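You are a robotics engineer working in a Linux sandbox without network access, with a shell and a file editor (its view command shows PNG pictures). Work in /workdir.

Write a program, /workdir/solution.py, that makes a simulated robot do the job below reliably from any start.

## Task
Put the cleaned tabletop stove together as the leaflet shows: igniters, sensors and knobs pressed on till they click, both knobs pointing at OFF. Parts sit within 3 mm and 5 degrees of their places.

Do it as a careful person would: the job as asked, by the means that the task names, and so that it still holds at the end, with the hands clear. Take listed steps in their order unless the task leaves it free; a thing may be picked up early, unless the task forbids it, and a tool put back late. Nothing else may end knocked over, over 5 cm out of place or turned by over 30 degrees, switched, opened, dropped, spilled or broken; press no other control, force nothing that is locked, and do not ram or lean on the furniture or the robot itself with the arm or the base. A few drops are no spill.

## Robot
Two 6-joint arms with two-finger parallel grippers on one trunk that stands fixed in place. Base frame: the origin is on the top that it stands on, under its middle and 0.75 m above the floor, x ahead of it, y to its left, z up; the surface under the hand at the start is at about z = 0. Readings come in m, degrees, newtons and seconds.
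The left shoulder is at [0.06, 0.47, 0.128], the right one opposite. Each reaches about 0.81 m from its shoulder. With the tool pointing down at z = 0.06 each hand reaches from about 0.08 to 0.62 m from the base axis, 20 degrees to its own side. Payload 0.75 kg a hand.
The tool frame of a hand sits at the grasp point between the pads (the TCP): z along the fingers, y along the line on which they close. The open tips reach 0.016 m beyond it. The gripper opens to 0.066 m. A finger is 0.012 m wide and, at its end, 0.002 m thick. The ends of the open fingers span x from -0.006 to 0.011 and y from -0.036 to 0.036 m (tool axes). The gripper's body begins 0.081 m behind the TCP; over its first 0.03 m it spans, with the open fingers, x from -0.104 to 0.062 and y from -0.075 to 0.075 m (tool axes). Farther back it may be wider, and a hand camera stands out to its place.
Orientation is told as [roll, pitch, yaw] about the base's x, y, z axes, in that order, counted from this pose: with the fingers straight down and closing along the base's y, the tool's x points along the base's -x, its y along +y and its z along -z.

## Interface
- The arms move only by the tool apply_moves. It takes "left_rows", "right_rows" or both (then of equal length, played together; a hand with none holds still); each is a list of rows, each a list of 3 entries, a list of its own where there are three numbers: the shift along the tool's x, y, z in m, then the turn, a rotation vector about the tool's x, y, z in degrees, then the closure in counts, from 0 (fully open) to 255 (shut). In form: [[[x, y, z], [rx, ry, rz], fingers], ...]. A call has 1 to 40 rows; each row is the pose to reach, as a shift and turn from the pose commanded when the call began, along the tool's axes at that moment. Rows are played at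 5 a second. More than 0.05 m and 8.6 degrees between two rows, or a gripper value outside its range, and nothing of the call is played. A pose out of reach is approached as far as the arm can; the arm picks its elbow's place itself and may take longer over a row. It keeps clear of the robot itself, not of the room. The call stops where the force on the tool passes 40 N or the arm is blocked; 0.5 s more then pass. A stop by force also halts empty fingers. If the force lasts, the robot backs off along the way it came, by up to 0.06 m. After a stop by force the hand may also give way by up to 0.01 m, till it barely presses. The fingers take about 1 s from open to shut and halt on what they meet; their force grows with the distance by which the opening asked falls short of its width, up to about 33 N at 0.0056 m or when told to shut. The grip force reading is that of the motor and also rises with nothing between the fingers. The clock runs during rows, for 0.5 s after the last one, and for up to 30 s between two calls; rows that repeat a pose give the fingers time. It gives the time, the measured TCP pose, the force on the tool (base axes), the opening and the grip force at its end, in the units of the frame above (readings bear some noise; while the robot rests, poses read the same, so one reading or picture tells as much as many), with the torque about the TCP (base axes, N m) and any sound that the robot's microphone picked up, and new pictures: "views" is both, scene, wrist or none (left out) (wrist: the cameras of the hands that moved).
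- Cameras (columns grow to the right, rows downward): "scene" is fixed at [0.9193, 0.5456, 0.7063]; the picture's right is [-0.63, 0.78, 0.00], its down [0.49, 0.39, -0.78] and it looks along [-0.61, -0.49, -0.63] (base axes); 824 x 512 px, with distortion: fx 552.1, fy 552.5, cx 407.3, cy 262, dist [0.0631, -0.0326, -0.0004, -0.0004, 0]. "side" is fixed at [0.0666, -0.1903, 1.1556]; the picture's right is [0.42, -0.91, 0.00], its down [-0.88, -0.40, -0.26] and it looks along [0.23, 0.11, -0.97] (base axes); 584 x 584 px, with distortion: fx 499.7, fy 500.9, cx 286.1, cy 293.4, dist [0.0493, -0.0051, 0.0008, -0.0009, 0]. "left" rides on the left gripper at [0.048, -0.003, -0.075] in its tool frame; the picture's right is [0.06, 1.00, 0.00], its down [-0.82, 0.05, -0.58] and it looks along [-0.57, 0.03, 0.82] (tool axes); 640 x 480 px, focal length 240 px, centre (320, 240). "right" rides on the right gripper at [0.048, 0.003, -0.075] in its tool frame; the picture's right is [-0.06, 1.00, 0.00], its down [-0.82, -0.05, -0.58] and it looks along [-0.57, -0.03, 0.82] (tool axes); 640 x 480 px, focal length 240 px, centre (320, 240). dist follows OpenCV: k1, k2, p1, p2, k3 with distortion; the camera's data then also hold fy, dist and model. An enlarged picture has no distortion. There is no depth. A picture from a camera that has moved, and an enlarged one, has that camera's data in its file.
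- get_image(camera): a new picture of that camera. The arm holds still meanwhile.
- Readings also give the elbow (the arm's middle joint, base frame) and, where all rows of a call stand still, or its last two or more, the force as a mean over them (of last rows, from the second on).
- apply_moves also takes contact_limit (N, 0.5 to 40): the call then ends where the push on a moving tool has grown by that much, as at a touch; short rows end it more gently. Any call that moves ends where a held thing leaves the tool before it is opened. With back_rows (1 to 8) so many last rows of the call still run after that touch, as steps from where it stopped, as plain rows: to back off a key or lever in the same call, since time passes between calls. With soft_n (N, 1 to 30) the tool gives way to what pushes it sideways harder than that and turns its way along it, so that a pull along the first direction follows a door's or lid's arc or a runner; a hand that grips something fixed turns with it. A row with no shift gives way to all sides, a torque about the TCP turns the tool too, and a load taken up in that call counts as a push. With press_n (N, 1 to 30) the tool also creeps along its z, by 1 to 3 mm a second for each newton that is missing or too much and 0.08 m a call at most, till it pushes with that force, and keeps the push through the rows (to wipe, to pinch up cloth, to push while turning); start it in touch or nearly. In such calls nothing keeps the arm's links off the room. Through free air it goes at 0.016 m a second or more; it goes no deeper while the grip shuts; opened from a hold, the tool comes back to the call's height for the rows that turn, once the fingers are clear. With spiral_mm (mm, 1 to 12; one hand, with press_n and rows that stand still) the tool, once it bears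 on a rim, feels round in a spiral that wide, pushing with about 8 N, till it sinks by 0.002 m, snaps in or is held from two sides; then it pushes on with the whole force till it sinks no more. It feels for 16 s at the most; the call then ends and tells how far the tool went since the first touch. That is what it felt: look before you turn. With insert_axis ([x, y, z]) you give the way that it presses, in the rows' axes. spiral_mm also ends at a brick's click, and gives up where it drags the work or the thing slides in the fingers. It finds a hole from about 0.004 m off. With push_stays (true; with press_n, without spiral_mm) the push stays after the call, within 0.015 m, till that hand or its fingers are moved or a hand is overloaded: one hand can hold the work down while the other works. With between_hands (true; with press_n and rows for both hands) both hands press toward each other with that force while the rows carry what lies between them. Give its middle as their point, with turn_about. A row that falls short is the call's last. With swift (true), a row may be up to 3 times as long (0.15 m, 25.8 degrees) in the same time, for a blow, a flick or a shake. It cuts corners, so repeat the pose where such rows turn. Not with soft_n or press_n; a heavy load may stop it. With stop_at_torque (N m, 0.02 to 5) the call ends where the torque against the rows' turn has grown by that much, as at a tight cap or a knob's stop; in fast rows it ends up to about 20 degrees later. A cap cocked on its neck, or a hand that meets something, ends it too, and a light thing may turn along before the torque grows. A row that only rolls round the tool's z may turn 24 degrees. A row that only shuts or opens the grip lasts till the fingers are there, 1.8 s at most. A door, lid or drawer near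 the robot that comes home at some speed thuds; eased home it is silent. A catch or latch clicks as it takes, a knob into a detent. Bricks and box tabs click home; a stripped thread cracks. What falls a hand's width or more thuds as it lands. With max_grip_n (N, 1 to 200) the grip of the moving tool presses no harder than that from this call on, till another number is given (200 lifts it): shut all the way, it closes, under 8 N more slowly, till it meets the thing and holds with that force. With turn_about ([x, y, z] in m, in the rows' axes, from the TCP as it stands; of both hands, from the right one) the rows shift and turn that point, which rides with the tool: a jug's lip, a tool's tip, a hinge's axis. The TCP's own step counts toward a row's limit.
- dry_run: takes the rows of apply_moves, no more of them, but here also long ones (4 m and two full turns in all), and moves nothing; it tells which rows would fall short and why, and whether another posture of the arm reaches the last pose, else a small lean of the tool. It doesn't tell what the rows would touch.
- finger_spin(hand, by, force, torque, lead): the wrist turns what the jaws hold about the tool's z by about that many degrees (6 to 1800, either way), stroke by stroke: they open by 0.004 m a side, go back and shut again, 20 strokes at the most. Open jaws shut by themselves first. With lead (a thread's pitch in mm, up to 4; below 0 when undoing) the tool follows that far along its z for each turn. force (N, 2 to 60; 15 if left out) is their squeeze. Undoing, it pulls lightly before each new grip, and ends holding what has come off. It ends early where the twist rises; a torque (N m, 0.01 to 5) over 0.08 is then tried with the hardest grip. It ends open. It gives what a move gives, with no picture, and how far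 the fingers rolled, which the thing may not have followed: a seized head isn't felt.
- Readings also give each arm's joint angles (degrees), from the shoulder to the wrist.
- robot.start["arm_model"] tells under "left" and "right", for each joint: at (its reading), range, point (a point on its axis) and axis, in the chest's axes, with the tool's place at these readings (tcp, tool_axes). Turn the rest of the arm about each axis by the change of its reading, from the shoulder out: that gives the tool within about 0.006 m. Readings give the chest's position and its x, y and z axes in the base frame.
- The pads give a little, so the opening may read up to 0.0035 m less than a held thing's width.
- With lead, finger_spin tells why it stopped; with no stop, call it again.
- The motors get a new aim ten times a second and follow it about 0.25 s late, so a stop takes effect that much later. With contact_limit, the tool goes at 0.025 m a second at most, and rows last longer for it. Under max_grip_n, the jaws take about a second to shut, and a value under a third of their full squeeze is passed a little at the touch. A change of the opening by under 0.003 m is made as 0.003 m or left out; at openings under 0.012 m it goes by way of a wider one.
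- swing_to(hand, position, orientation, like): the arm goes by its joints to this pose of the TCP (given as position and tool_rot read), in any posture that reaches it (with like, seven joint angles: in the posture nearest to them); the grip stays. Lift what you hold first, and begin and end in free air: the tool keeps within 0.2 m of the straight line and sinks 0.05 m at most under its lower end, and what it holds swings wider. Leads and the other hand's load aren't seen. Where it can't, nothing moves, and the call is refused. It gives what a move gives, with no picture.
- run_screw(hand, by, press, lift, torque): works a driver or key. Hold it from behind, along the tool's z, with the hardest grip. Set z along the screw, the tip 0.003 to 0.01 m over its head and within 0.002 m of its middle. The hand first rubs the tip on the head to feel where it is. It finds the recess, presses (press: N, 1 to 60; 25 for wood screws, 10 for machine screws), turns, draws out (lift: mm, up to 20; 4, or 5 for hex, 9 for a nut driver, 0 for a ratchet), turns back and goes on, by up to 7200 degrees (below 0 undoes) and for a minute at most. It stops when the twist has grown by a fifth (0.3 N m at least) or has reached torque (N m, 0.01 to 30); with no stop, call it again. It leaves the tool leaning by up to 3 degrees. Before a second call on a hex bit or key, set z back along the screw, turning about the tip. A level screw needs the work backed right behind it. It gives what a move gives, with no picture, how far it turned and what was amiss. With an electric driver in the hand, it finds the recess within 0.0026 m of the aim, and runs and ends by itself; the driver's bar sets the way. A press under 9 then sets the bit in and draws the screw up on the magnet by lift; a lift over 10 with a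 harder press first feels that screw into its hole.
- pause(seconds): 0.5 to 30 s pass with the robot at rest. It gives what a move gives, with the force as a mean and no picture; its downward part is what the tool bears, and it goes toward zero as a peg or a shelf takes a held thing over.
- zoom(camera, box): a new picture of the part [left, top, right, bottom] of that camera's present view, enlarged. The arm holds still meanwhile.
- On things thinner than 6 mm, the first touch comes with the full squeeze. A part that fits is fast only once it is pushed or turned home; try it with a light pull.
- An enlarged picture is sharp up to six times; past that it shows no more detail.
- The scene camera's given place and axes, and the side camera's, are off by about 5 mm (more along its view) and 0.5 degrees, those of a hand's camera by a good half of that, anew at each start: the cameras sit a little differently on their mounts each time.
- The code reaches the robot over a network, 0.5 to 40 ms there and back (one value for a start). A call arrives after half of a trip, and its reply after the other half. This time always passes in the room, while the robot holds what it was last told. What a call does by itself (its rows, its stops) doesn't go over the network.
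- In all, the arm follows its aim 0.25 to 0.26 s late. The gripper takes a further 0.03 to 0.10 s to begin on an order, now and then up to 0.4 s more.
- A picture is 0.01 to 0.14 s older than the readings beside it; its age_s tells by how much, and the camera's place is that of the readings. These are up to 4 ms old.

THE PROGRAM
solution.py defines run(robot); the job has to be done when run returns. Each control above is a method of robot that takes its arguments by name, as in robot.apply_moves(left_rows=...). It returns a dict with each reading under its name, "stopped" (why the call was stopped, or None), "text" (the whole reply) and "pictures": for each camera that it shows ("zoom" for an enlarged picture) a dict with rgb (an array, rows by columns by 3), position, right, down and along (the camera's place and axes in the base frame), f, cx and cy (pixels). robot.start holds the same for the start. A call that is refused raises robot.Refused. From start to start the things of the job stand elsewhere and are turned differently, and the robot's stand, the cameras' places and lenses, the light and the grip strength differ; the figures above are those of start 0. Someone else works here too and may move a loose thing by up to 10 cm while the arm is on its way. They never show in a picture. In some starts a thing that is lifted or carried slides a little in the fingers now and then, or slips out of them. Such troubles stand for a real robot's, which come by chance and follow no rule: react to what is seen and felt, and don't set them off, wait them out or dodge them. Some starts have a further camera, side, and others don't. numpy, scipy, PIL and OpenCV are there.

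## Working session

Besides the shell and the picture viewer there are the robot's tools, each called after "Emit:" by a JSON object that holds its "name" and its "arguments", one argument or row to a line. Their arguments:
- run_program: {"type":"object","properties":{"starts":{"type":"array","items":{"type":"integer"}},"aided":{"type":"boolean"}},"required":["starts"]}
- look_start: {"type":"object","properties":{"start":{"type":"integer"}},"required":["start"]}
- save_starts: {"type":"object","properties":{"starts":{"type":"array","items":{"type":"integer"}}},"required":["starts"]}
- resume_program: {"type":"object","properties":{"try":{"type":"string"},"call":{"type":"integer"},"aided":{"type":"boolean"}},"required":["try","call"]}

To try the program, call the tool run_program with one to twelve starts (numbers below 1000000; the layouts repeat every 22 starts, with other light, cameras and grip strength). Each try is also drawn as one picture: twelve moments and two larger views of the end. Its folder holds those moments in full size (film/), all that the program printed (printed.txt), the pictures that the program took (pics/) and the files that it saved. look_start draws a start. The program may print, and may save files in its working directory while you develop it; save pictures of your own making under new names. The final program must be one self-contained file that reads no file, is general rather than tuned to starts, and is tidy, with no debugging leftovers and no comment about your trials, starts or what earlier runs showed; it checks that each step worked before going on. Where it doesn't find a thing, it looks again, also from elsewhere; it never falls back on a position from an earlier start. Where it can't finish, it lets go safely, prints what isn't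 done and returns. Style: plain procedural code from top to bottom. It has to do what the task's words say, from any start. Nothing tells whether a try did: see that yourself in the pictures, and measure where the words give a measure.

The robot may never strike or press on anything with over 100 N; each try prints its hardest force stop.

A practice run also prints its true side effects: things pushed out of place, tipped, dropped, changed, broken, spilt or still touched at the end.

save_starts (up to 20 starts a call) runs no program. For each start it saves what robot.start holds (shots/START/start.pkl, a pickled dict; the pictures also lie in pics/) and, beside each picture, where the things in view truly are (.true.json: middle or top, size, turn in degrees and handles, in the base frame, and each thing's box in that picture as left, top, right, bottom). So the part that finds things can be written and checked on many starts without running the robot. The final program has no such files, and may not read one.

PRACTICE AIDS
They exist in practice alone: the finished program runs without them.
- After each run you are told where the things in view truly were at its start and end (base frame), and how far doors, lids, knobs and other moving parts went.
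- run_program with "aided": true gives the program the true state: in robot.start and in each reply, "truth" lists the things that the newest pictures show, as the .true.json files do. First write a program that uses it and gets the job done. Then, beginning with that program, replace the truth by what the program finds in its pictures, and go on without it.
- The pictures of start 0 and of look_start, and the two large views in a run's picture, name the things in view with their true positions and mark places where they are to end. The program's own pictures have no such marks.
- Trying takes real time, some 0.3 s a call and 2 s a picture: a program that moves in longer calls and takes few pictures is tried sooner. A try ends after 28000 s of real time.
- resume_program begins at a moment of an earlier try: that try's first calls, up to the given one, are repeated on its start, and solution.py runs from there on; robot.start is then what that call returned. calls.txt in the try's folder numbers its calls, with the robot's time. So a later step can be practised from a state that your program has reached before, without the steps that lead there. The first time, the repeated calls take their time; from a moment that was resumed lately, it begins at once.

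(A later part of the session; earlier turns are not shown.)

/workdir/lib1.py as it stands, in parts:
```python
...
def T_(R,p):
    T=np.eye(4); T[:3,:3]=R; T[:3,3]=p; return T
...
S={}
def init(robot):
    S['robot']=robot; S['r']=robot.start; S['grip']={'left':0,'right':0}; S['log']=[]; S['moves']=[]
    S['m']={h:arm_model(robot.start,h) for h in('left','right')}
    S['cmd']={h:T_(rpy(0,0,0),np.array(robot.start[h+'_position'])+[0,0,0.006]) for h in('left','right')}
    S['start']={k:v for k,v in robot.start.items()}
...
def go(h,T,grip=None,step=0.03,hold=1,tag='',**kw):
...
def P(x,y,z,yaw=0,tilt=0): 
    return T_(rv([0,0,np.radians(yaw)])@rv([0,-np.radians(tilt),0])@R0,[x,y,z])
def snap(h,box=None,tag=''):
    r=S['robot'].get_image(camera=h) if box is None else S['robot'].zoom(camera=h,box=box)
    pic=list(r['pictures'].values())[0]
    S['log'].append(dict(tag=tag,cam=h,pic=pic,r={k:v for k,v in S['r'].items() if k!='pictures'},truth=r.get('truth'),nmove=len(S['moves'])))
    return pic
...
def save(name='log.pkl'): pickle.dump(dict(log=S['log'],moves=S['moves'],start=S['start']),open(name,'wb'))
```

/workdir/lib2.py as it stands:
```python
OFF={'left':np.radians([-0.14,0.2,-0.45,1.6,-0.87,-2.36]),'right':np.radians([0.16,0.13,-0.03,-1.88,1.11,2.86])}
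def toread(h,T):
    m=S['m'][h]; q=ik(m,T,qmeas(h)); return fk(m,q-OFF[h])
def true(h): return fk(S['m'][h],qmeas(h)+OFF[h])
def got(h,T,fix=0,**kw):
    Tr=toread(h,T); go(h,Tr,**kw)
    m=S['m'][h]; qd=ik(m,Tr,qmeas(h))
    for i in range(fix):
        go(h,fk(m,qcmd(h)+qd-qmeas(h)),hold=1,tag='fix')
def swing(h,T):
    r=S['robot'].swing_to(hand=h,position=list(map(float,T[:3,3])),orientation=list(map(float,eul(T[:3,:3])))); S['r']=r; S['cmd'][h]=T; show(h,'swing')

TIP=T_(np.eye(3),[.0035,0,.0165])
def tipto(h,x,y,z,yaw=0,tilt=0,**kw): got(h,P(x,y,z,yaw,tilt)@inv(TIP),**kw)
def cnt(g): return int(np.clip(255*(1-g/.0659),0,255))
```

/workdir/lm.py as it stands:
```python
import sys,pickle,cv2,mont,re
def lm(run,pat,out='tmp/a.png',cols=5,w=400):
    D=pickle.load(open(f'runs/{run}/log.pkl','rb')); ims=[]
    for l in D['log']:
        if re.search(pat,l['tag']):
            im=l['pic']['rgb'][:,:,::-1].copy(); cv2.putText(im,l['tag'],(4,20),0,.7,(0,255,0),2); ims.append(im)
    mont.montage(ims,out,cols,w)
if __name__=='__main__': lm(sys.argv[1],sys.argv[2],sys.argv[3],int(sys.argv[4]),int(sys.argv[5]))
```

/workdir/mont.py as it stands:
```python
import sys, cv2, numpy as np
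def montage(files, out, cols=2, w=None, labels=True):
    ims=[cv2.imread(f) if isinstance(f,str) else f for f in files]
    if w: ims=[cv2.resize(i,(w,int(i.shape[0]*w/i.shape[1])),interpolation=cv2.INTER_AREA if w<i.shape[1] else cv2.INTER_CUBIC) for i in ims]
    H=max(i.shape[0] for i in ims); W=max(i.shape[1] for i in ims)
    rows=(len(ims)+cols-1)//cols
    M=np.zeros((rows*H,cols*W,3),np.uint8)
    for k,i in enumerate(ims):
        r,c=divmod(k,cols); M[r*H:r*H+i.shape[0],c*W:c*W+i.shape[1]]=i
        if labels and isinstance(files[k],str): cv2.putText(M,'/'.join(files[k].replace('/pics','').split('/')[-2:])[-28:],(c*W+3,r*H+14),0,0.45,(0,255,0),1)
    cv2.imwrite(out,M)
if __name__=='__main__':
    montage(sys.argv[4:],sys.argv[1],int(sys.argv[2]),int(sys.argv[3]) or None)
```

```bash
cd /workdir; cut -c1-230 runs/011_start0/printed.txt | head -24; python3 lm.py 011_start0 '(bezel|sensor|igniter|knob)_(down|up$|show0|show-90_45|show-90_80)' tmp/a.png 5 400; python3 - <<'EOF'
import pickle,numpy as np
D=pickle.load(open('/workdir/runs/011_start0/log.pkl','rb'))
last=None
for i,m in enumerate(D['moves']):
    p=np.array(m['r']['right_position'])
    if last is None or np.abs(p-last).max()>.002: print(i,m['tag'],m['r']['clock'],p,m['r']['left_position'],m['r']['text'][-250:].replace('\n',' | ') if i>3 else '')
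    last=p
EOF
```

```text
bezel left t 9.3 p [0.1314, 0.0837, 0.1473] q [72.02 12.9  90.39 15.03 85.08 71.35] q-qc [ 0.19 -0.17  1.3  -0.57  0.01  0.02] F [-1.2, 4.1, -0.5] T [0.07, 0.0, -0.03] gap 0.0601 0.1 None
shut left t 16.5 p [0.1309, 0.0796, 0.0157] q [ 71.77  23.33 102.1   17.98  63.21  63.79] q-qc [-0.08  0.08  0.74  0.07 -0.31 -0.01] F [0.6, 0.3, 3.3] T [0.05, -0.07, -0.06] gap 0.0407 33.0 None
up left t 18.8 p [0.1326, 0.0778, 0.1559] q [71.8  14.25 86.98 15.64 88.   71.87] q-qc [-0.03  1.86  0.8   0.12 -0.51 -0.52] F [-0.1, -0.8, -1.6] T [-0.09, 0.03, 0.02] gap 0.0407 32.3 None
sensor left t 49.0 p [0.1882, 0.0186, 0.1494] q [ 74.89  24.64  70.55  -1.7   87.35 -12.57] q-qc [-0.01  0.22  0.93 -0.08  0.22  0.36] F [-0.7, 3.8, -0.3] T [0.12, 0.02, 0.02] gap 0.0259 0.1 None
shut left t 56.4 p [0.188, 0.0164, 0.0196] q [ 74.92  31.7   84.6   -1.7   65.45 -12.81] q-qc [ 0.05  1.18  0.24 -0.08 -0.15  0.17] F [0.7, -3.3, 1.4] T [0.1, 0.05, -0.01] gap 0.0112 32.6 None
up left t 58.7 p [0.1886, 0.016, 0.1559] q [ 74.9   25.83  67.42  -1.63  90.22 -13.13] q-qc [ 0.    1.56  1.39 -0.02 -0.65 -0.2 ] F [1.0, 0.3, -3.0] T [-0.11, -0.07, 0.03] gap 0.0112 33.3 None
igniter left t 88.8 p [0.1957, -0.0544, 0.1499] q [ 75.74  45.99  33.32  -0.63 103.66  40.53] q-qc [ 5.58 -1.2   3.52  0.94 -0.52 -1.82] F [-0.9, 0.6, -0.4] T [-0.04, 0.01, 0.02] gap 0.0263 0.0 stopped in row 10 (right hand): the 
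shut left t 97.0 p [0.2439, -0.0434, 0.0196] q [70.83 47.01 56.47 -1.44 78.4  42.39] q-qc [ 5.58 -1.04  2.89  0.97 -0.18 -2.2 ] F [-2.0, 4.4, 0.5] T [-0.11, -0.04, 0.0] gap 0.0094 33.0 None
up left t 99.6 p [0.1954, -0.0561, 0.1714] q [ 75.88  50.27  20.9   -0.85 111.58  40.82] q-qc [ 5.71 -3.07  7.05  0.72 -2.4  -1.54] F [-0.6, 5.7, -1.7] T [-0.08, -0.09, 0.0] gap 0.0094 33.2 None
knob left t 129.2 p [0.1762, 0.0664, 0.1489] q [74.21 15.44 84.78 -0.5  83.39 37.78] q-qc [ 5.31  0.91  0.06  1.07  1.48 -2.28] F [0.8, -5.5, -0.2] T [0.1, 0.02, 0.04] gap 0.0302 0.1 None
shut left t 136.9 p [0.2122, 0.076, 0.0268] q [69.52 22.96 98.09 -1.48 60.85 40.01] q-qc [ 5.53 -0.42  1.24  1.1   0.95 -2.9 ] F [-1.5, 3.0, 0.1] T [0.05, -0.02, -0.03] gap 0.0086 33.1 None
up left t 139.3 p [0.179, 0.069, 0.1632] q [73.92 14.78 82.98 -0.87 86.01 37.81] q-qc [ 5.03  0.75  1.4   0.7   0.47 -2.26] F [-0.3, -1.1, -1.8] T [-0.1, -0.04, 0.01] gap 0.0086 33.2 None
drip left t 168.6 p [0.4777, 0.1441, 0.149] q [38.38 41.02 42.65 -1.05 99.32 32.85] q-qc [ 5.25  3.01 -3.99  0.53  2.82 -2.46] F [-5.9, 4.0, -1.9] T [-0.04, -0.15, 0.0] gap 0.0248 0.1 None
fix left t 171.6 p [0.4742, 0.1435, 0.0735] q [38.39 38.66 61.32 -0.32 80.65 33.3 ] q-qc [10.82 -0.48 -4.02  1.87  4.44 -4.03] F [-1.9, 1.0, 4.3] T [-0.11, -0.02, -0.01] gap 0.0245 0.1 stopped in row 3 (left hand): the force on th
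fix left t 174.7 p [0.4721, 0.1338, 0.0736] q [39.39 37.52 63.35 -0.42 77.09 31.12] q-qc [12.71 -7.7  -5.92  1.77  7.9  -8.25] F [0.0, -1.0, 3.7] T [-0.13, 0.06, -0.01] gap 0.0248 0.0 stopped in row 3 (left hand): the force on the
shut left t 176.8 p [0.4702, 0.1317, 0.0741] q [39.76 37.55 63.2  -0.6  77.32 31.33] q-qc [13.08 -7.67 -6.07  1.59  8.12 -8.04] F [-2.1, 1.0, -0.6] T [-0.08, -0.07, 0.01] gap 0.0 25.8 None
up left t 179.8 p [0.4257, 0.1069, 0.2747] q [ 44.95  40.87  17.45  -0.37 116.36  27.63] q-qc [ 11.82   1.89 -23.6    1.21  15.24  -7.67] F [-2.2, 2.5, -0.5] T [-0.06, -0.12, 0.01] gap 0.0 25.7 None
Traceback (most recent call last):
  File "solution.py", line 101, in run
    tipto(h,x,y,.16,yaw,t,step=.02,tag='up'); snap(h,[200,60,440,240],nm+'_up'); snap(h,None,nm+'_upfull')
0 swing 1.2 [ 0.301  -0.3484  0.2458] [0.3367, 0.1046, 0.2369] 
2  6.6 [ 0.2543 -0.1201  0.2484] [0.2997, 0.2998, 0.2138] 
41 igniter 88.8 [ 0.3039 -0.1501  0.2467] [0.1957, -0.0544, 0.1499] , -130.0] | chest position: [0.0002, 0.0001, 0.1281] | chest axes: [[1.0, 0.0, 0.0], [0.0, 1.0, 0.0], [0.0, 0.0, 1.0]] | stops so far: 1 | stopped in row 10 (right hand): the arm was blocked (hand on the other arm); the commanded pose is now the measured one
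42  90.4 [ 0.3029 -0.15    0.2395] [0.1932, -0.0545, 0.0655] , 119.9, 53.5, 44.6, -78.0] | right_elbow: [0.0431, -0.4819, 0.433] | left joints allow a turn about the tool's z of: [210.0, -130.0] | chest position: [0.0002, 0.0001, 0.1281] | chest axes: [[1.0, 0.0, 0.0], [0.0, 1.0, 0.0], [0.0, 0.0, 1.0]] | stops so far: 1
54  117.8 [ 0.3029 -0.1502  0.2394] [0.1921, -0.0518, 0.0451] , 119.9, 53.5, 44.5, -78.0] | right_elbow: [0.043, -0.4821, 0.4328] | left joints allow a turn about the tool's z of: [210.0, -130.0] | chest position: [0.0002, 0.0001, 0.1281] | chest axes: [[1.0, 0.0, 0.0], [0.0, 1.0, 0.0], [0.0, 0.0, 1.0]] | stops so far: 1
59  127.5 [ 0.3038 -0.1491  0.2628] [0.2064, -0.0452, 0.1312] , 118.7, 55.1, 44.5, -76.3] | right_elbow: [0.0359, -0.4881, 0.432] | left joints allow a turn about the tool's z of: [210.0, -130.0] | chest position: [0.0002, 0.0001, 0.1281] | chest axes: [[1.0, 0.0, 0.0], [0.0, 1.0, 0.0], [0.0, 0.0, 1.0]] | stops so far: 1
60 knob 129.2 [ 0.3032 -0.1484  0.252 ] [0.1762, 0.0664, 0.1489] , 119.1, 53.9, 44.6, -77.7] | right_elbow: [0.0399, -0.485, 0.4331] | left joints allow a turn about the tool's z of: [210.0, -130.0] | chest position: [0.0002, 0.0001, 0.1281] | chest axes: [[1.0, 0.0, 0.0], [0.0, 1.0, 0.0], [0.0, 0.0, 1.0]] | stops so far: 1
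```

View /workdir/tmp/a.png

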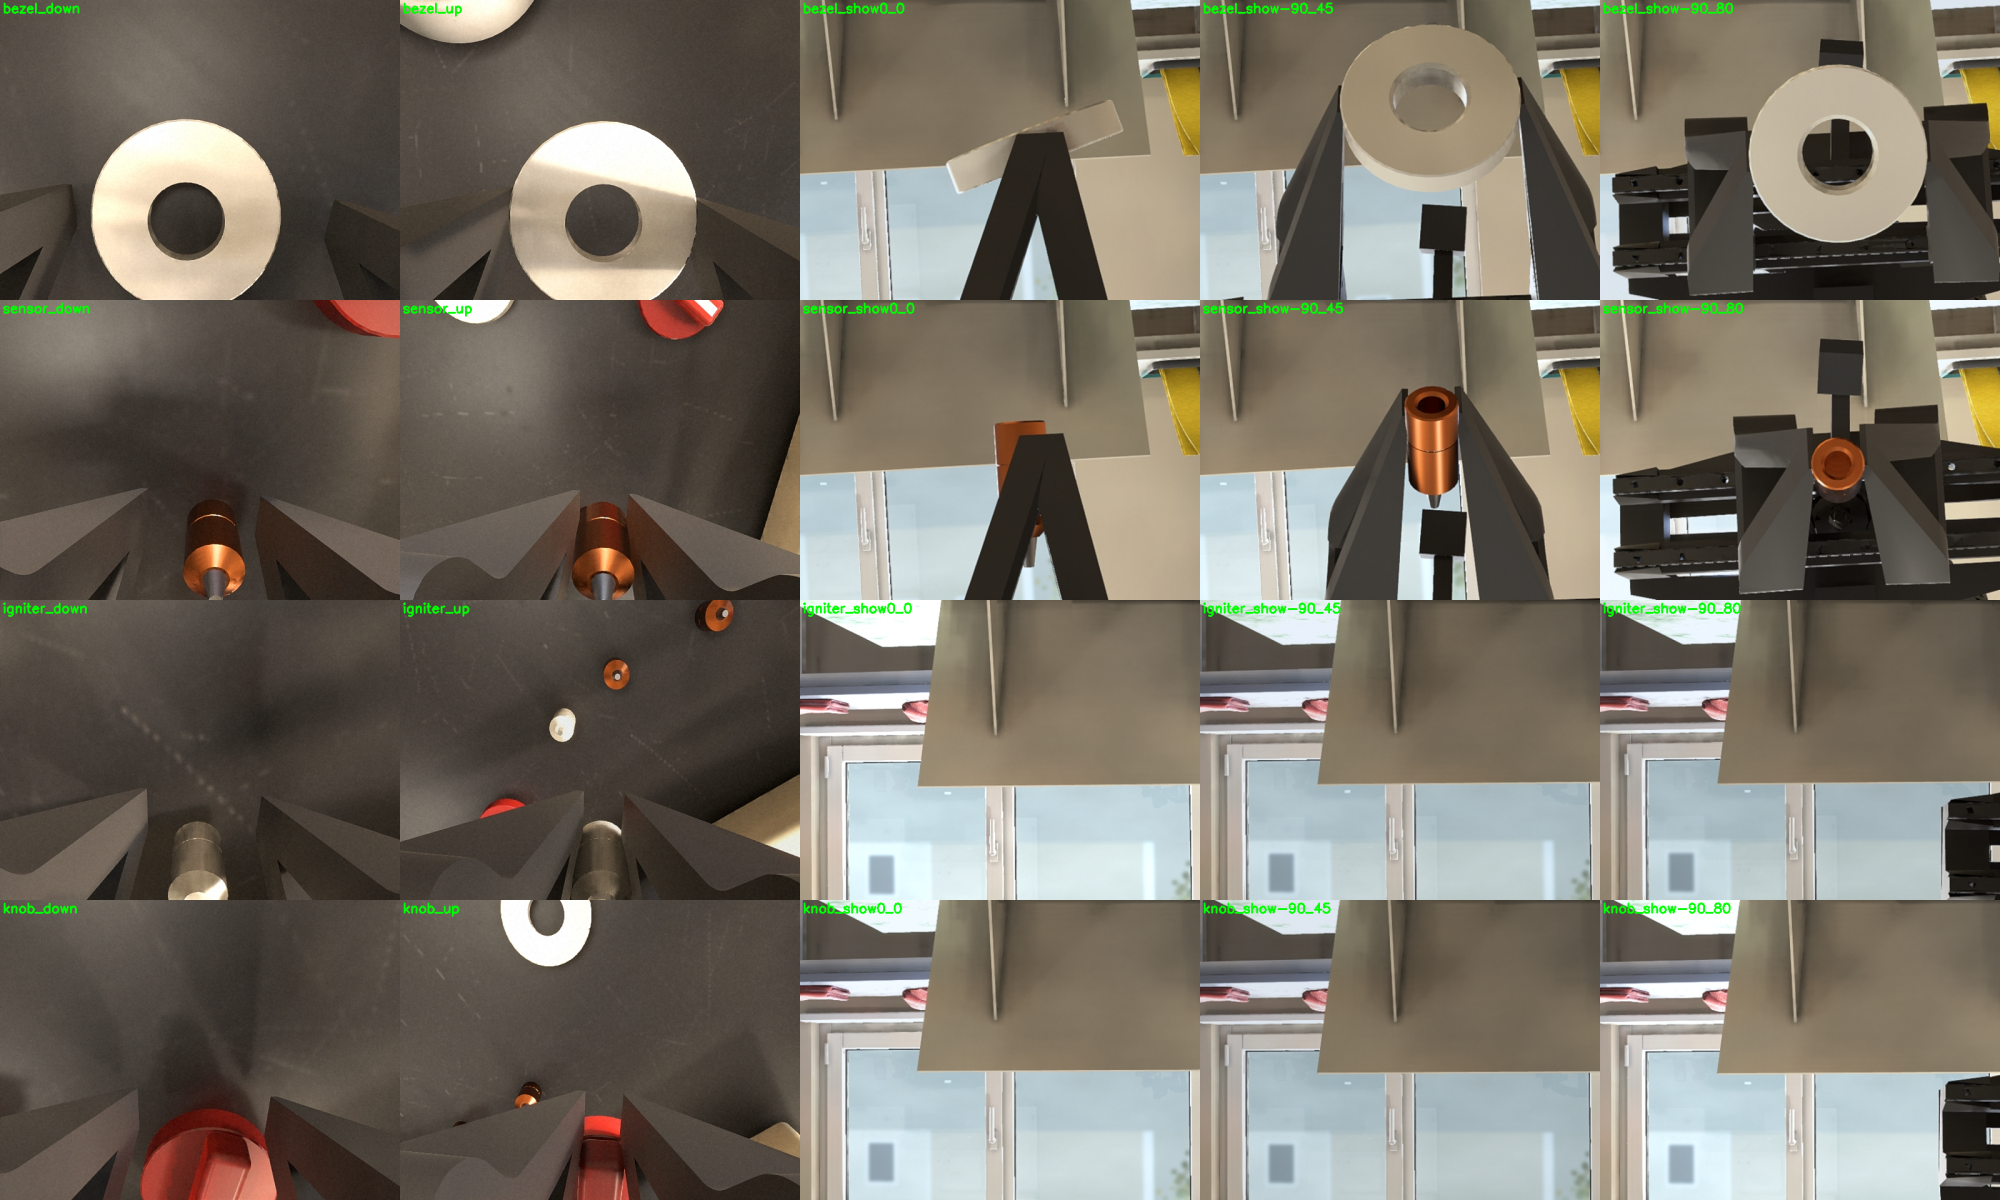

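```bash
cd /workdir; python3 lm.py 006_start0 '^fing$' tmp/a.png 4 480; cat fing.py | head -30
```

```text
from c0 import *
import mont
D=pickle.load(open('runs/006_start0/log.pkl','rb'))
k=[l for l in D['log'] if l['tag']=='look']
ims=[]
for i,u,o in ((1,0,[0,-.02,0]),(5,1,[0,0,0]),(0,0,[0,-.02,0]),(4,1,[0,0,0])):
    l=k[i]; C=truecam(D,l); T=truetool(D,l,'left')
    s=1 if i%2 else 2.5
    im=ortho_view(l['pic'],C,T[:3,3]+T[:3,:3]@o,T[:3,u],-T[:3,2],(-.05*s,.05*s),(-.025*s,.065*s),.00015*s)
    ims.append((255*(im/255.)**.6).astype(np.uint8))
mont.montage(ims,'tmp/a.png',2)
```

View /workdir/tmp/a.png

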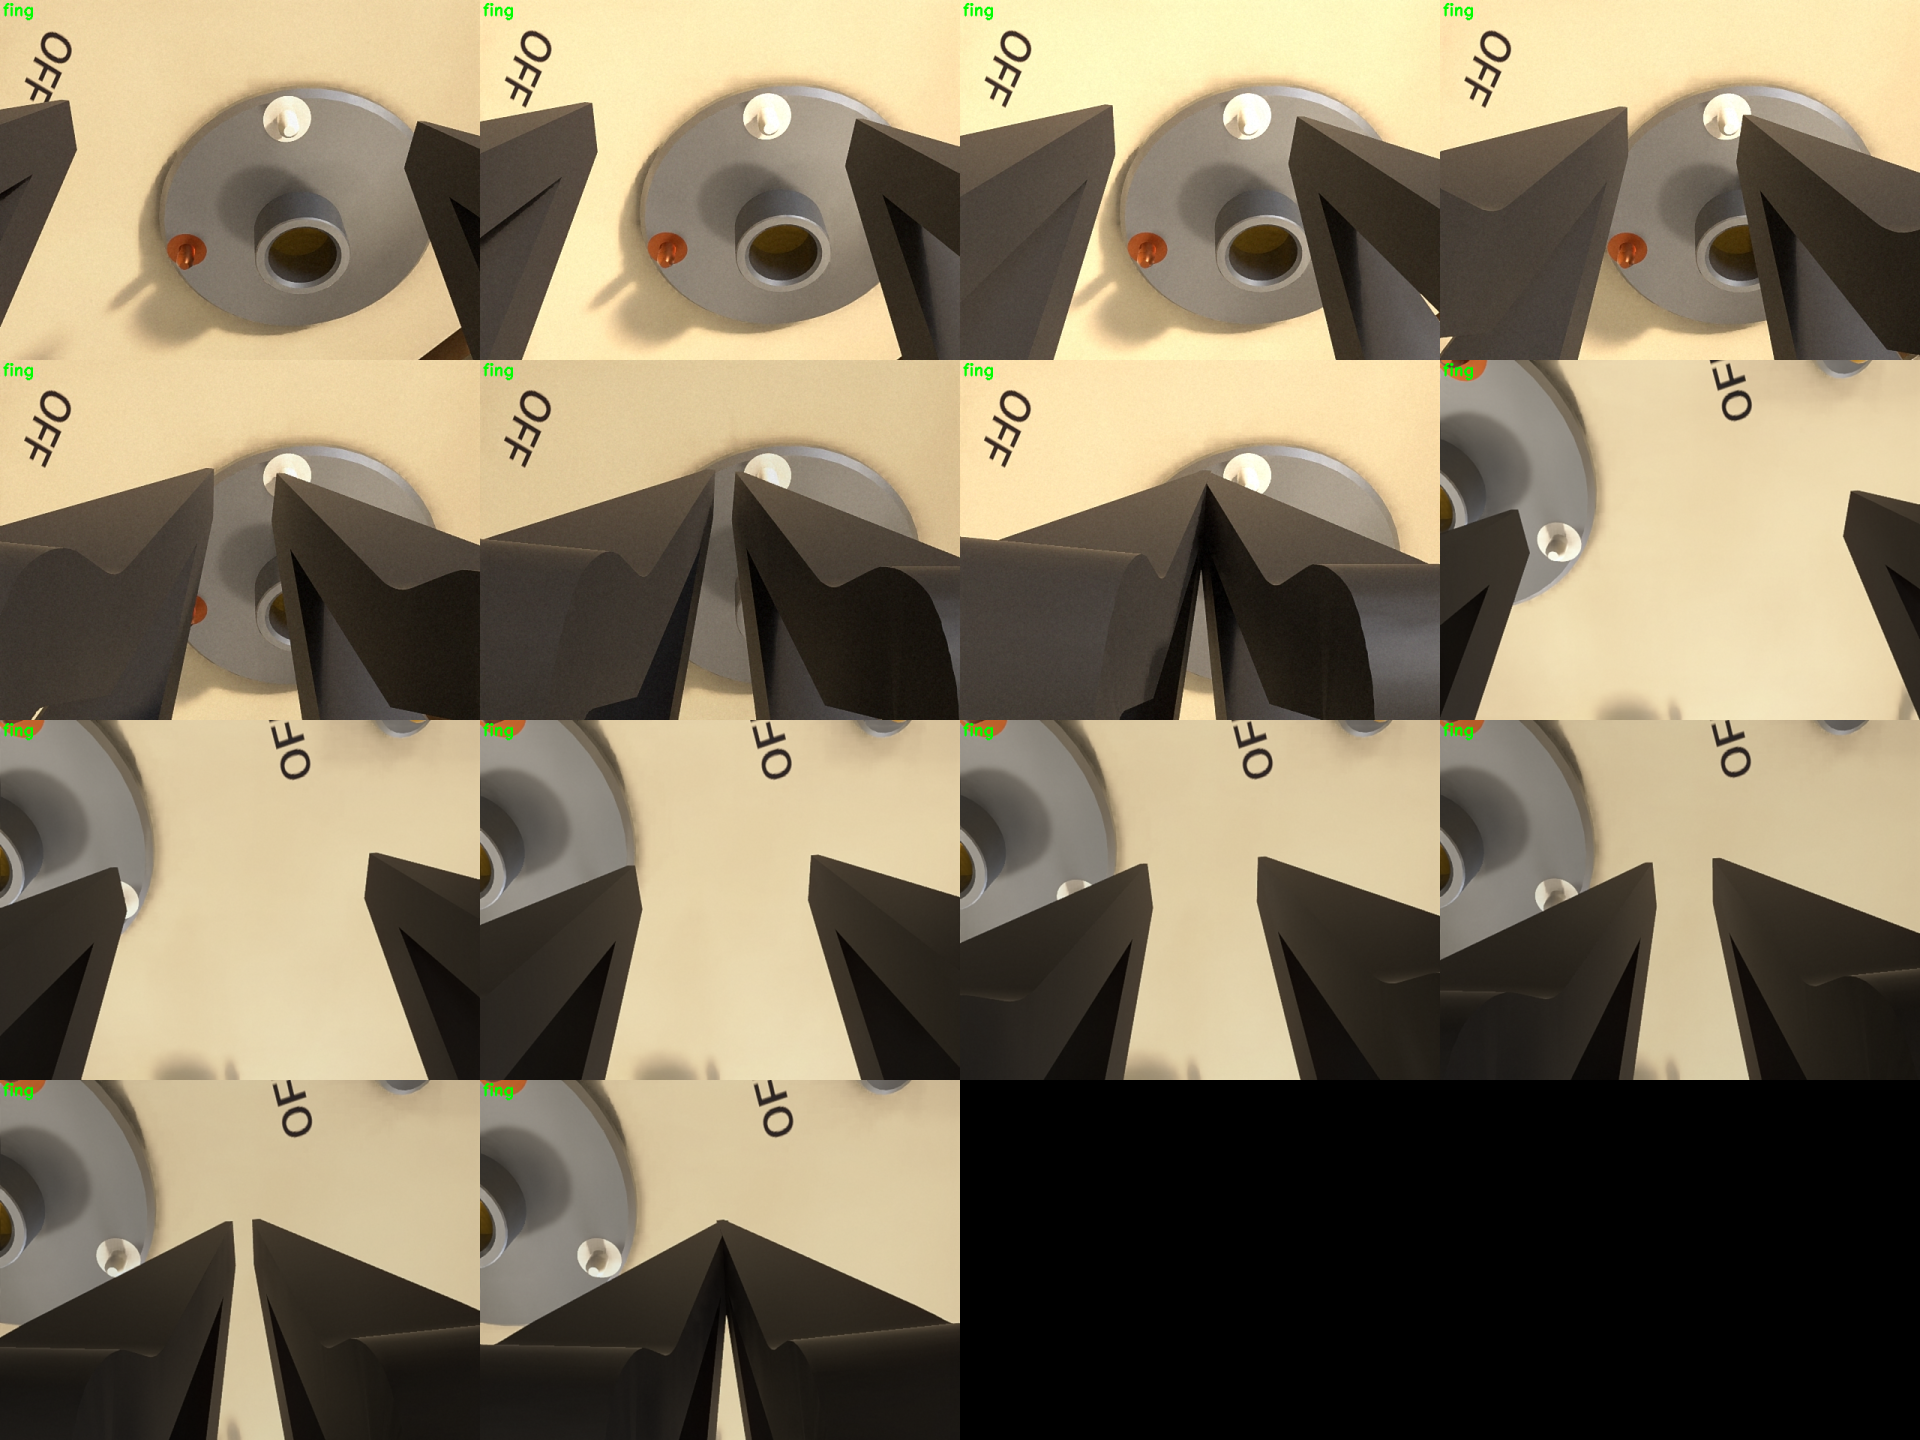

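```bash
cd /workdir; cat > exp.py <<'EOF'
def rad(x,y,d=.0045):
    v=np.array([x-.06,y-.47]); v*=d/np.linalg.norm(v); return x+v[0],y+v[1]
def run(robot):
    init(robot)
    swing('right',P(.3,-.35,.25)); swing('left',P(.3,.3,.22))
    got('right',P(.25,-.16,.25,90,55))
    h='left'
    items=[('knob',.213,.071,.014,-31,0,.03),('drip',.502,.245+.064,.004,0,0,.025),('pan',.268+.05,.241,.053,0,0,.03),('pan2',.268-.07*.707,.241+.07*.707,.003,45,0,.03)]
    for nm,x,y,z,yaw,t,op in items:
        x,y=rad(x,y)
        tipto(h,x,y,.14,yaw,t,grip=cnt(op),tag=nm)
        tipto(h,x,y,z+.04,yaw,t); snap(h,[200,60,440,240],nm+'_hover')
        tipto(h,x,y,z+.003,yaw,t,step=.005); snap(h,[200,60,440,240],nm+'_down')
        C=S['cmd'][h].copy()
        go(h,C,grip=255,hold=5,tag='shut'); snap(h,[200,60,440,240],nm+'_shut')
        tipto(h,x,y,.16,yaw,t,step=.02,tag='up'); snap(h,[200,60,440,240],nm+'_up'); snap(h,None,nm+'_upfull'); print([t for t in S['log'][-1]['truth'] if t['centre'][2]>.06])
        big=nm!='knob'
        for yw,tl in ((0,0),(-90,0),(-90,45),(-90,80)):
            if big and tl>45: continue
            tipto(h,.25,.10 if big else .02,.25,yw,tl,hold=3); snap('right',[200,150,440,330] if big else [270,203,370,278],nm+f'_show{yw}_{tl}')
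        tipto(h,.25,.1,.25,-45); 
        tipto(h,x,y,.14,yaw,t); snap(h,[200,60,440,240],nm+'_back'); print([t for t in snap(h) and S['log'][-1]['truth'] if t['centre'][2]>.06])
        tipto(h,x,y,z+.02,yaw,t); tipto(h,x,y,z+.003,yaw,t,step=.005)
        go(h,S['cmd'][h],grip=cnt(op),hold=4)
        tipto(h,x,y,.14,yaw,t,step=.02)
    swing('right',P(.25,-.5,.25))
    # small steps
    u=np.array([.6,-.8,0]); v=np.array([.8,.6,0]); w=np.array([0,0,1.])
    B=P(.06+.6*.52,.47-.8*.52,.14,-53)
    def at(d,**kw): go(h,T_(np.eye(3),d)@B,**kw); S['moves'][-1]['d']=d
    for nm,d in (('tan',v),('rad',u),('z',w)):
        at(.03*w); at(0*w,step=.005)
        for k in list(range(1,9))+list(range(7,-9,-1)): at(d*k*.001,hold=0,tag='fix'); S['moves'][-1]['tag']=nm
    for nm,d in (('dtan',v),('drad',u)):
        for k in (0,0,1,2,3,3,2,1,0,-1,-2,-2):
            at(.025*w+d*k*.001,hold=0); S['moves'][-1]['tag']=nm+'up'
            at(d*k*.001,step=.004,hold=1); S['moves'][-1]['tag']=nm
    save()
EOF
cat lib1.py lib2.py exp.py > solution.py
```

```text
(no output)
```

Emit:
{"name": "run_program", "arguments": {
  "starts": [0],
  "aided": true
}}

```text
start 0: the program ran to its end; ended at 274 s after 228 calls; force stops 2, the hardest at 48 N; side effects: none; picture: runs/012_start0/film.png
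truly, at the start (base frame, m): drip ring middle [0.502, 0.245, 0.008], turned -85.0 degrees; large burner base middle [0.244, 0.388, 0.014], turned -118.0 degrees; large flame ring middle [0.341, 0.398, 0.008], turned -87.0 degrees; large burner cap middle [0.323, 0.48, 0.007], turned -78.0 degrees; pan support middle [0.268, 0.241, 0.034], turned -89.0 degrees; knob bezel middle [0.122, 0.071, 0.004], turned -58.0 degrees; drip ring middle [0.527, -0.347, 0.008], turned -93.0 degrees; small burner base middle [0.277, -0.49, 0.014], turned -106.0 degrees; small flame ring middle [0.357, -0.485, 0.008], turned -74.0 degrees; small burner cap middle [0.443, -0.473, 0.007], turned -85.0 degrees; pan support middle [0.205, -0.351, 0.034], turned -95.0 degrees; knob bezel middle [0.325, -0.337, 0.004], turned -101.0 degrees; igniter middle [0.183, -0.075, 0.017], turned -176.0 degrees; flame sensor middle [0.186, 0.012, 0.017], turned -143.0 degrees; stove knob middle [0.213, 0.071, 0.013], turned -121.0 degrees; igniter middle [0.246, -0.048, 0.017], turned -175.0 degrees
truly, at the end (base frame, m): drip ring middle [0.506, 0.25, 0.008], turned -82.0 degrees; large burner base middle [0.244, 0.388, 0.014], turned -118.0 degrees; large flame ring middle [0.341, 0.398, 0.008], turned -87.0 degrees; large burner cap middle [0.323, 0.48, 0.007], turned -78.0 degrees; pan support middle [0.267, 0.244, 0.034], turned -90.0 degrees; knob bezel middle [0.122, 0.071, 0.004], turned -58.0 degrees; drip ring middle [0.527, -0.347, 0.008], turned -93.0 degrees; small burner base middle [0.277, -0.49, 0.014], turned -106.0 degrees; small flame ring middle [0.357, -0.485, 0.008], turned -74.0 degrees; small burner cap middle [0.443, -0.473, 0.007], turned -85.0 degrees; pan support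 middle [0.205, -0.351, 0.034], turned -95.0 degrees; knob bezel middle [0.325, -0.337, 0.004], turned -101.0 degrees; igniter middle [0.183, -0.075, 0.017], turned -176.0 degrees; flame sensor middle [0.186, 0.012, 0.017], turned -143.0 degrees; stove knob middle [0.168, 0.14, 0.013], turned -115.0 degrees; igniter middle [0.246, -0.048, 0.017], turned -175.0 degrees
[0.505, 0.249, 0.143], 'size': [0.132, 0.132, 0.015], 'yaw': -82.0, 'tilt': 2, 'foot_top_z': [0.132, 0.153]}]
[{'name': 'drip ring', 'centre': [0.504, 0.249, 0.138], 'size': [0.132, 0.132, 0.015], 'yaw': -82.0, 'tilt': 1, 'foot_top_z': [0.129, 0.147]}]
pan left t 77.2 p [0.3251, 0.2472, 0.1466] q [ 40.98   1.27 104.33  -1.6   77.    43.11] q-qc [-0.39  1.24  0.29 -0.03 -0.09 -0.43] F [3.3, -1.8, 1.1] T [0.12, 0.09, -0.02] gap 0.0302 0.0 None
shut left t 82.8 p [0.3227, 0.2464, 0.0703] q [ 41.24   6.12 113.92  -1.57  61.72  43.56] q-qc [-0.13  0.23  0.03  0.    0.35  0.02] F [0.9, 0.5, 7.3] T [0.03, 0.17, 0.08] gap 0.0054 33.3 None
up left t 84.8 p [0.3224, 0.2476, 0.1623] q [ 41.28   0.72 101.94  -1.66  80.86  43.4 ] q-qc [-0.1   1.47  0.88 -0.09  0.02 -0.15] F [0.1, -0.7, -5.2] T [-0.08, -0.22, 0.01] gap 0.0054 33.0 None
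[{'name': 'pan support', 'centre': [0.266, 0.244, 0.127], 'size': [0.146, 0.146, 0.067], 'yaw': -89.0, 'tilt': 2, 'foot_top_z': [0.09, 0.163]}]
[{'name': 'pan support', 'centre': [0.266, 0.242, 0.107], 'size': [0.146, 0.146, 0.067], 'yaw': -90.0, 'tilt': 1, 'foot_top_z': [0.071, 0.142]}]
pan2 left t 107.5 p [0.2249, 0.2947, 0.151] q [ 48.08 -19.2  124.76  -1.57  76.18  94.96] q-qc [ 0.18  1.06 -0.06 -0.01 -0.39 -0.11] F [1.6, -2.0, 0.4] T [-0.1, -0.08, 0.01] gap 0.0306 0.1 None
shut left t 113.6 p [0.2226, 0.297, 0.0217] q [ 47.91  -5.88 140.65  -1.76  46.43  95.11] q-qc [ 0.01 -0.04  0.06 -0.22  0.06  0.08] F [-0.2, -0.2, 6.9] T [0.07, 0.01, 0.02] gap 0.0047 32.8 None
up left t 115.5 p [0.2212, 0.3006, 0.1429] q [ 47.66 -19.54 126.67  -1.42  75.38  94.54] q-qc [-0.24  1.58  5.06  0.13 -5.24 -0.53] F [-0.3, -0.3, -1.7] T [-0.06, -0.11, -0.03] gap 0.0 23.7 stopped in row 7 (left hand): the held thing left the tool; the commanded pose is now the measured one
[]
[]
 left t 132.5 p [0.2291, 0.2881, 0.0237] q [ 47.86  -6.2  140.5   -1.28  43.77  94.61] q-qc [-0.04  2.37  1.29  0.26 -6.72 -0.43] F [1.7, -2.5, 4.2] T [-0.26, -0.05, 0.01] gap 0.0 22.7 stopped in row 5 (left hand): the force on the tool passed its limit at 48 N (the readings are from after the stop); the commanded pose is now the measured one
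 left t 134.3 p [0.2347, 0.2811, 0.0229] q [ 47.87  -5.9  140.49  -1.12  41.05  94.42] q-qc [-0.03 -0.06 -0.11  0.42 -5.31 -0.62] F [0.0, 1.2, 3.5] T [-0.41, 0.09, -0.08] gap 0.0 22.7 stopped in row 5 (left hand): the force on the tool passed its limit at 40 N (the readings are from after the stop); the commanded pose is now the measured one
```

```bash
cd /workdir; cut -c1-230 runs/012_start0/printed.txt | head -24; python3 lm.py 012_start0 '_(down|upfull|show0|show-90_0|show-90_45)' tmp/a.png 5 400
```

```text
knob left t 9.1 p [0.2186, 0.0763, 0.1493] q [68.8  15.26 84.92 -1.51 81.93 40.38] q-qc [-0.1  -0.14  1.48  0.06 -0.39  0.31] F [-0.6, 3.4, -0.7] T [-0.08, 0.02, 0.01] gap 0.0299 0.1 None
shut left t 15.0 p [0.2192, 0.0732, 0.0307] q [68.84 23.34 96.6  -1.61 61.81 39.97] q-qc [-0.06  0.29  0.05 -0.05  0.25 -0.09] F [1.0, 1.0, 0.2] T [0.02, 0.06, 0.05] gap 0.0 25.9 None
up left t 17.3 p [0.2196, 0.0721, 0.1587] q [68.91 16.91 80.73 -1.58 86.09 39.97] q-qc [ 0.02  1.99  0.44 -0.01  0.14 -0.1 ] F [-0.1, -0.5, -1.3] T [-0.1, -0.03, -0.01] gap 0.0 25.6 None
[]
[]
drip left t 43.9 p [0.5041, 0.3109, 0.1462] q [20.4  24.73 71.   -1.59 86.18 22.77] q-qc [ 0.38  0.39  1.25 -0.01 -0.9   0.57] F [-3.5, 1.1, -2.0] T [-0.03, -0.13, -0.02] gap 0.0248 0.0 None
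shut left t 49.7 p [0.5043, 0.3127, 0.0193] q [20.16 31.62 84.8  -1.67 65.2  22.12] q-qc [ 0.13  0.32  0.26 -0.09 -0.12 -0.07] F [-0.2, -0.7, 6.5] T [-0.02, 0.16, -0.01] gap 0.0022 33.7 None
up left t 52.1 p [0.5054, 0.3135, 0.1551] q [20.04 25.95 67.38 -1.56 90.27 22.07] q-qc [ 0.02  1.77  1.21  0.03 -0.54 -0.13] F [0.8, 0.2, -2.8] T [-0.03, -0.11, -0.04] gap 0.0022 33.0 None
[{'name': 'drip ring', 'centre': [0.505, 0.249, 0.143], 'size': [0.132, 0.132, 0.015], 'yaw': -82.0, 'tilt': 2, 'foot_top_z': [0.132, 0.153]}]
[{'name': 'drip ring', 'centre': [0.504, 0.249, 0.138], 'size': [0.132, 0.132, 0.015], 'yaw': -82.0, 'tilt': 1, 'foot_top_z': [0.129, 0.147]}]
pan left t 77.2 p [0.3251, 0.2472, 0.1466] q [ 40.98   1.27 104.33  -1.6   77.    43.11] q-qc [-0.39  1.24  0.29 -0.03 -0.09 -0.43] F [3.3, -1.8, 1.1] T [0.12, 0.09, -0.02] gap 0.0302 0.0 None
shut left t 82.8 p [0.3227, 0.2464, 0.0703] q [ 41.24   6.12 113.92  -1.57  61.72  43.56] q-qc [-0.13  0.23  0.03  0.    0.35  0.02] F [0.9, 0.5, 7.3] T [0.03, 0.17, 0.08] gap 0.0054 33.3 None
up left t 84.8 p [0.3224, 0.2476, 0.1623] q [ 41.28   0.72 101.94  -1.66  80.86  43.4 ] q-qc [-0.1   1.47  0.88 -0.09  0.02 -0.15] F [0.1, -0.7, -5.2] T [-0.08, -0.22, 0.01] gap 0.0054 33.0 None
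[{'name': 'pan support', 'centre': [0.266, 0.244, 0.127], 'size': [0.146, 0.146, 0.067], 'yaw': -89.0, 'tilt': 2, 'foot_top_z': [0.09, 0.163]}]
[{'name': 'pan support', 'centre': [0.266, 0.242, 0.107], 'size': [0.146, 0.146, 0.067], 'yaw': -90.0, 'tilt': 1, 'foot_top_z': [0.071, 0.142]}]
pan2 left t 107.5 p [0.2249, 0.2947, 0.151] q [ 48.08 -19.2  124.76  -1.57  76.18  94.96] q-qc [ 0.18  1.06 -0.06 -0.01 -0.39 -0.11] F [1.6, -2.0, 0.4] T [-0.1, -0.08, 0.01] gap 0.0306 0.1 None
shut left t 113.6 p [0.2226, 0.297, 0.0217] q [ 47.91  -5.88 140.65  -1.76  46.43  95.11] q-qc [ 0.01 -0.04  0.06 -0.22  0.06  0.08] F [-0.2, -0.2, 6.9] T [0.07, 0.01, 0.02] gap 0.0047 32.8 None
up left t 115.5 p [0.2212, 0.3006, 0.1429] q [ 47.66 -19.54 126.67  -1.42  75.38  94.54] q-qc [-0.24  1.58  5.06  0.13 -5.24 -0.53] F [-0.3, -0.3, -1.7] T [-0.06, -0.11, -0.03] gap 0.0 23.7 stopped in row 7 (left hand): the held t
[]
[]
 left t 132.5 p [0.2291, 0.2881, 0.0237] q [ 47.86  -6.2  140.5   -1.28  43.77  94.61] q-qc [-0.04  2.37  1.29  0.26 -6.72 -0.43] F [1.7, -2.5, 4.2] T [-0.26, -0.05, 0.01] gap 0.0 22.7 stopped in row 5 (left hand): the force on th
 left t 134.3 p [0.2347, 0.2811, 0.0229] q [ 47.87  -5.9  140.49  -1.12  41.05  94.42] q-qc [-0.03 -0.06 -0.11  0.42 -5.31 -0.62] F [0.0, 1.2, 3.5] T [-0.41, 0.09, -0.08] gap 0.0 22.7 stopped in row 5 (left hand): the force on the
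```

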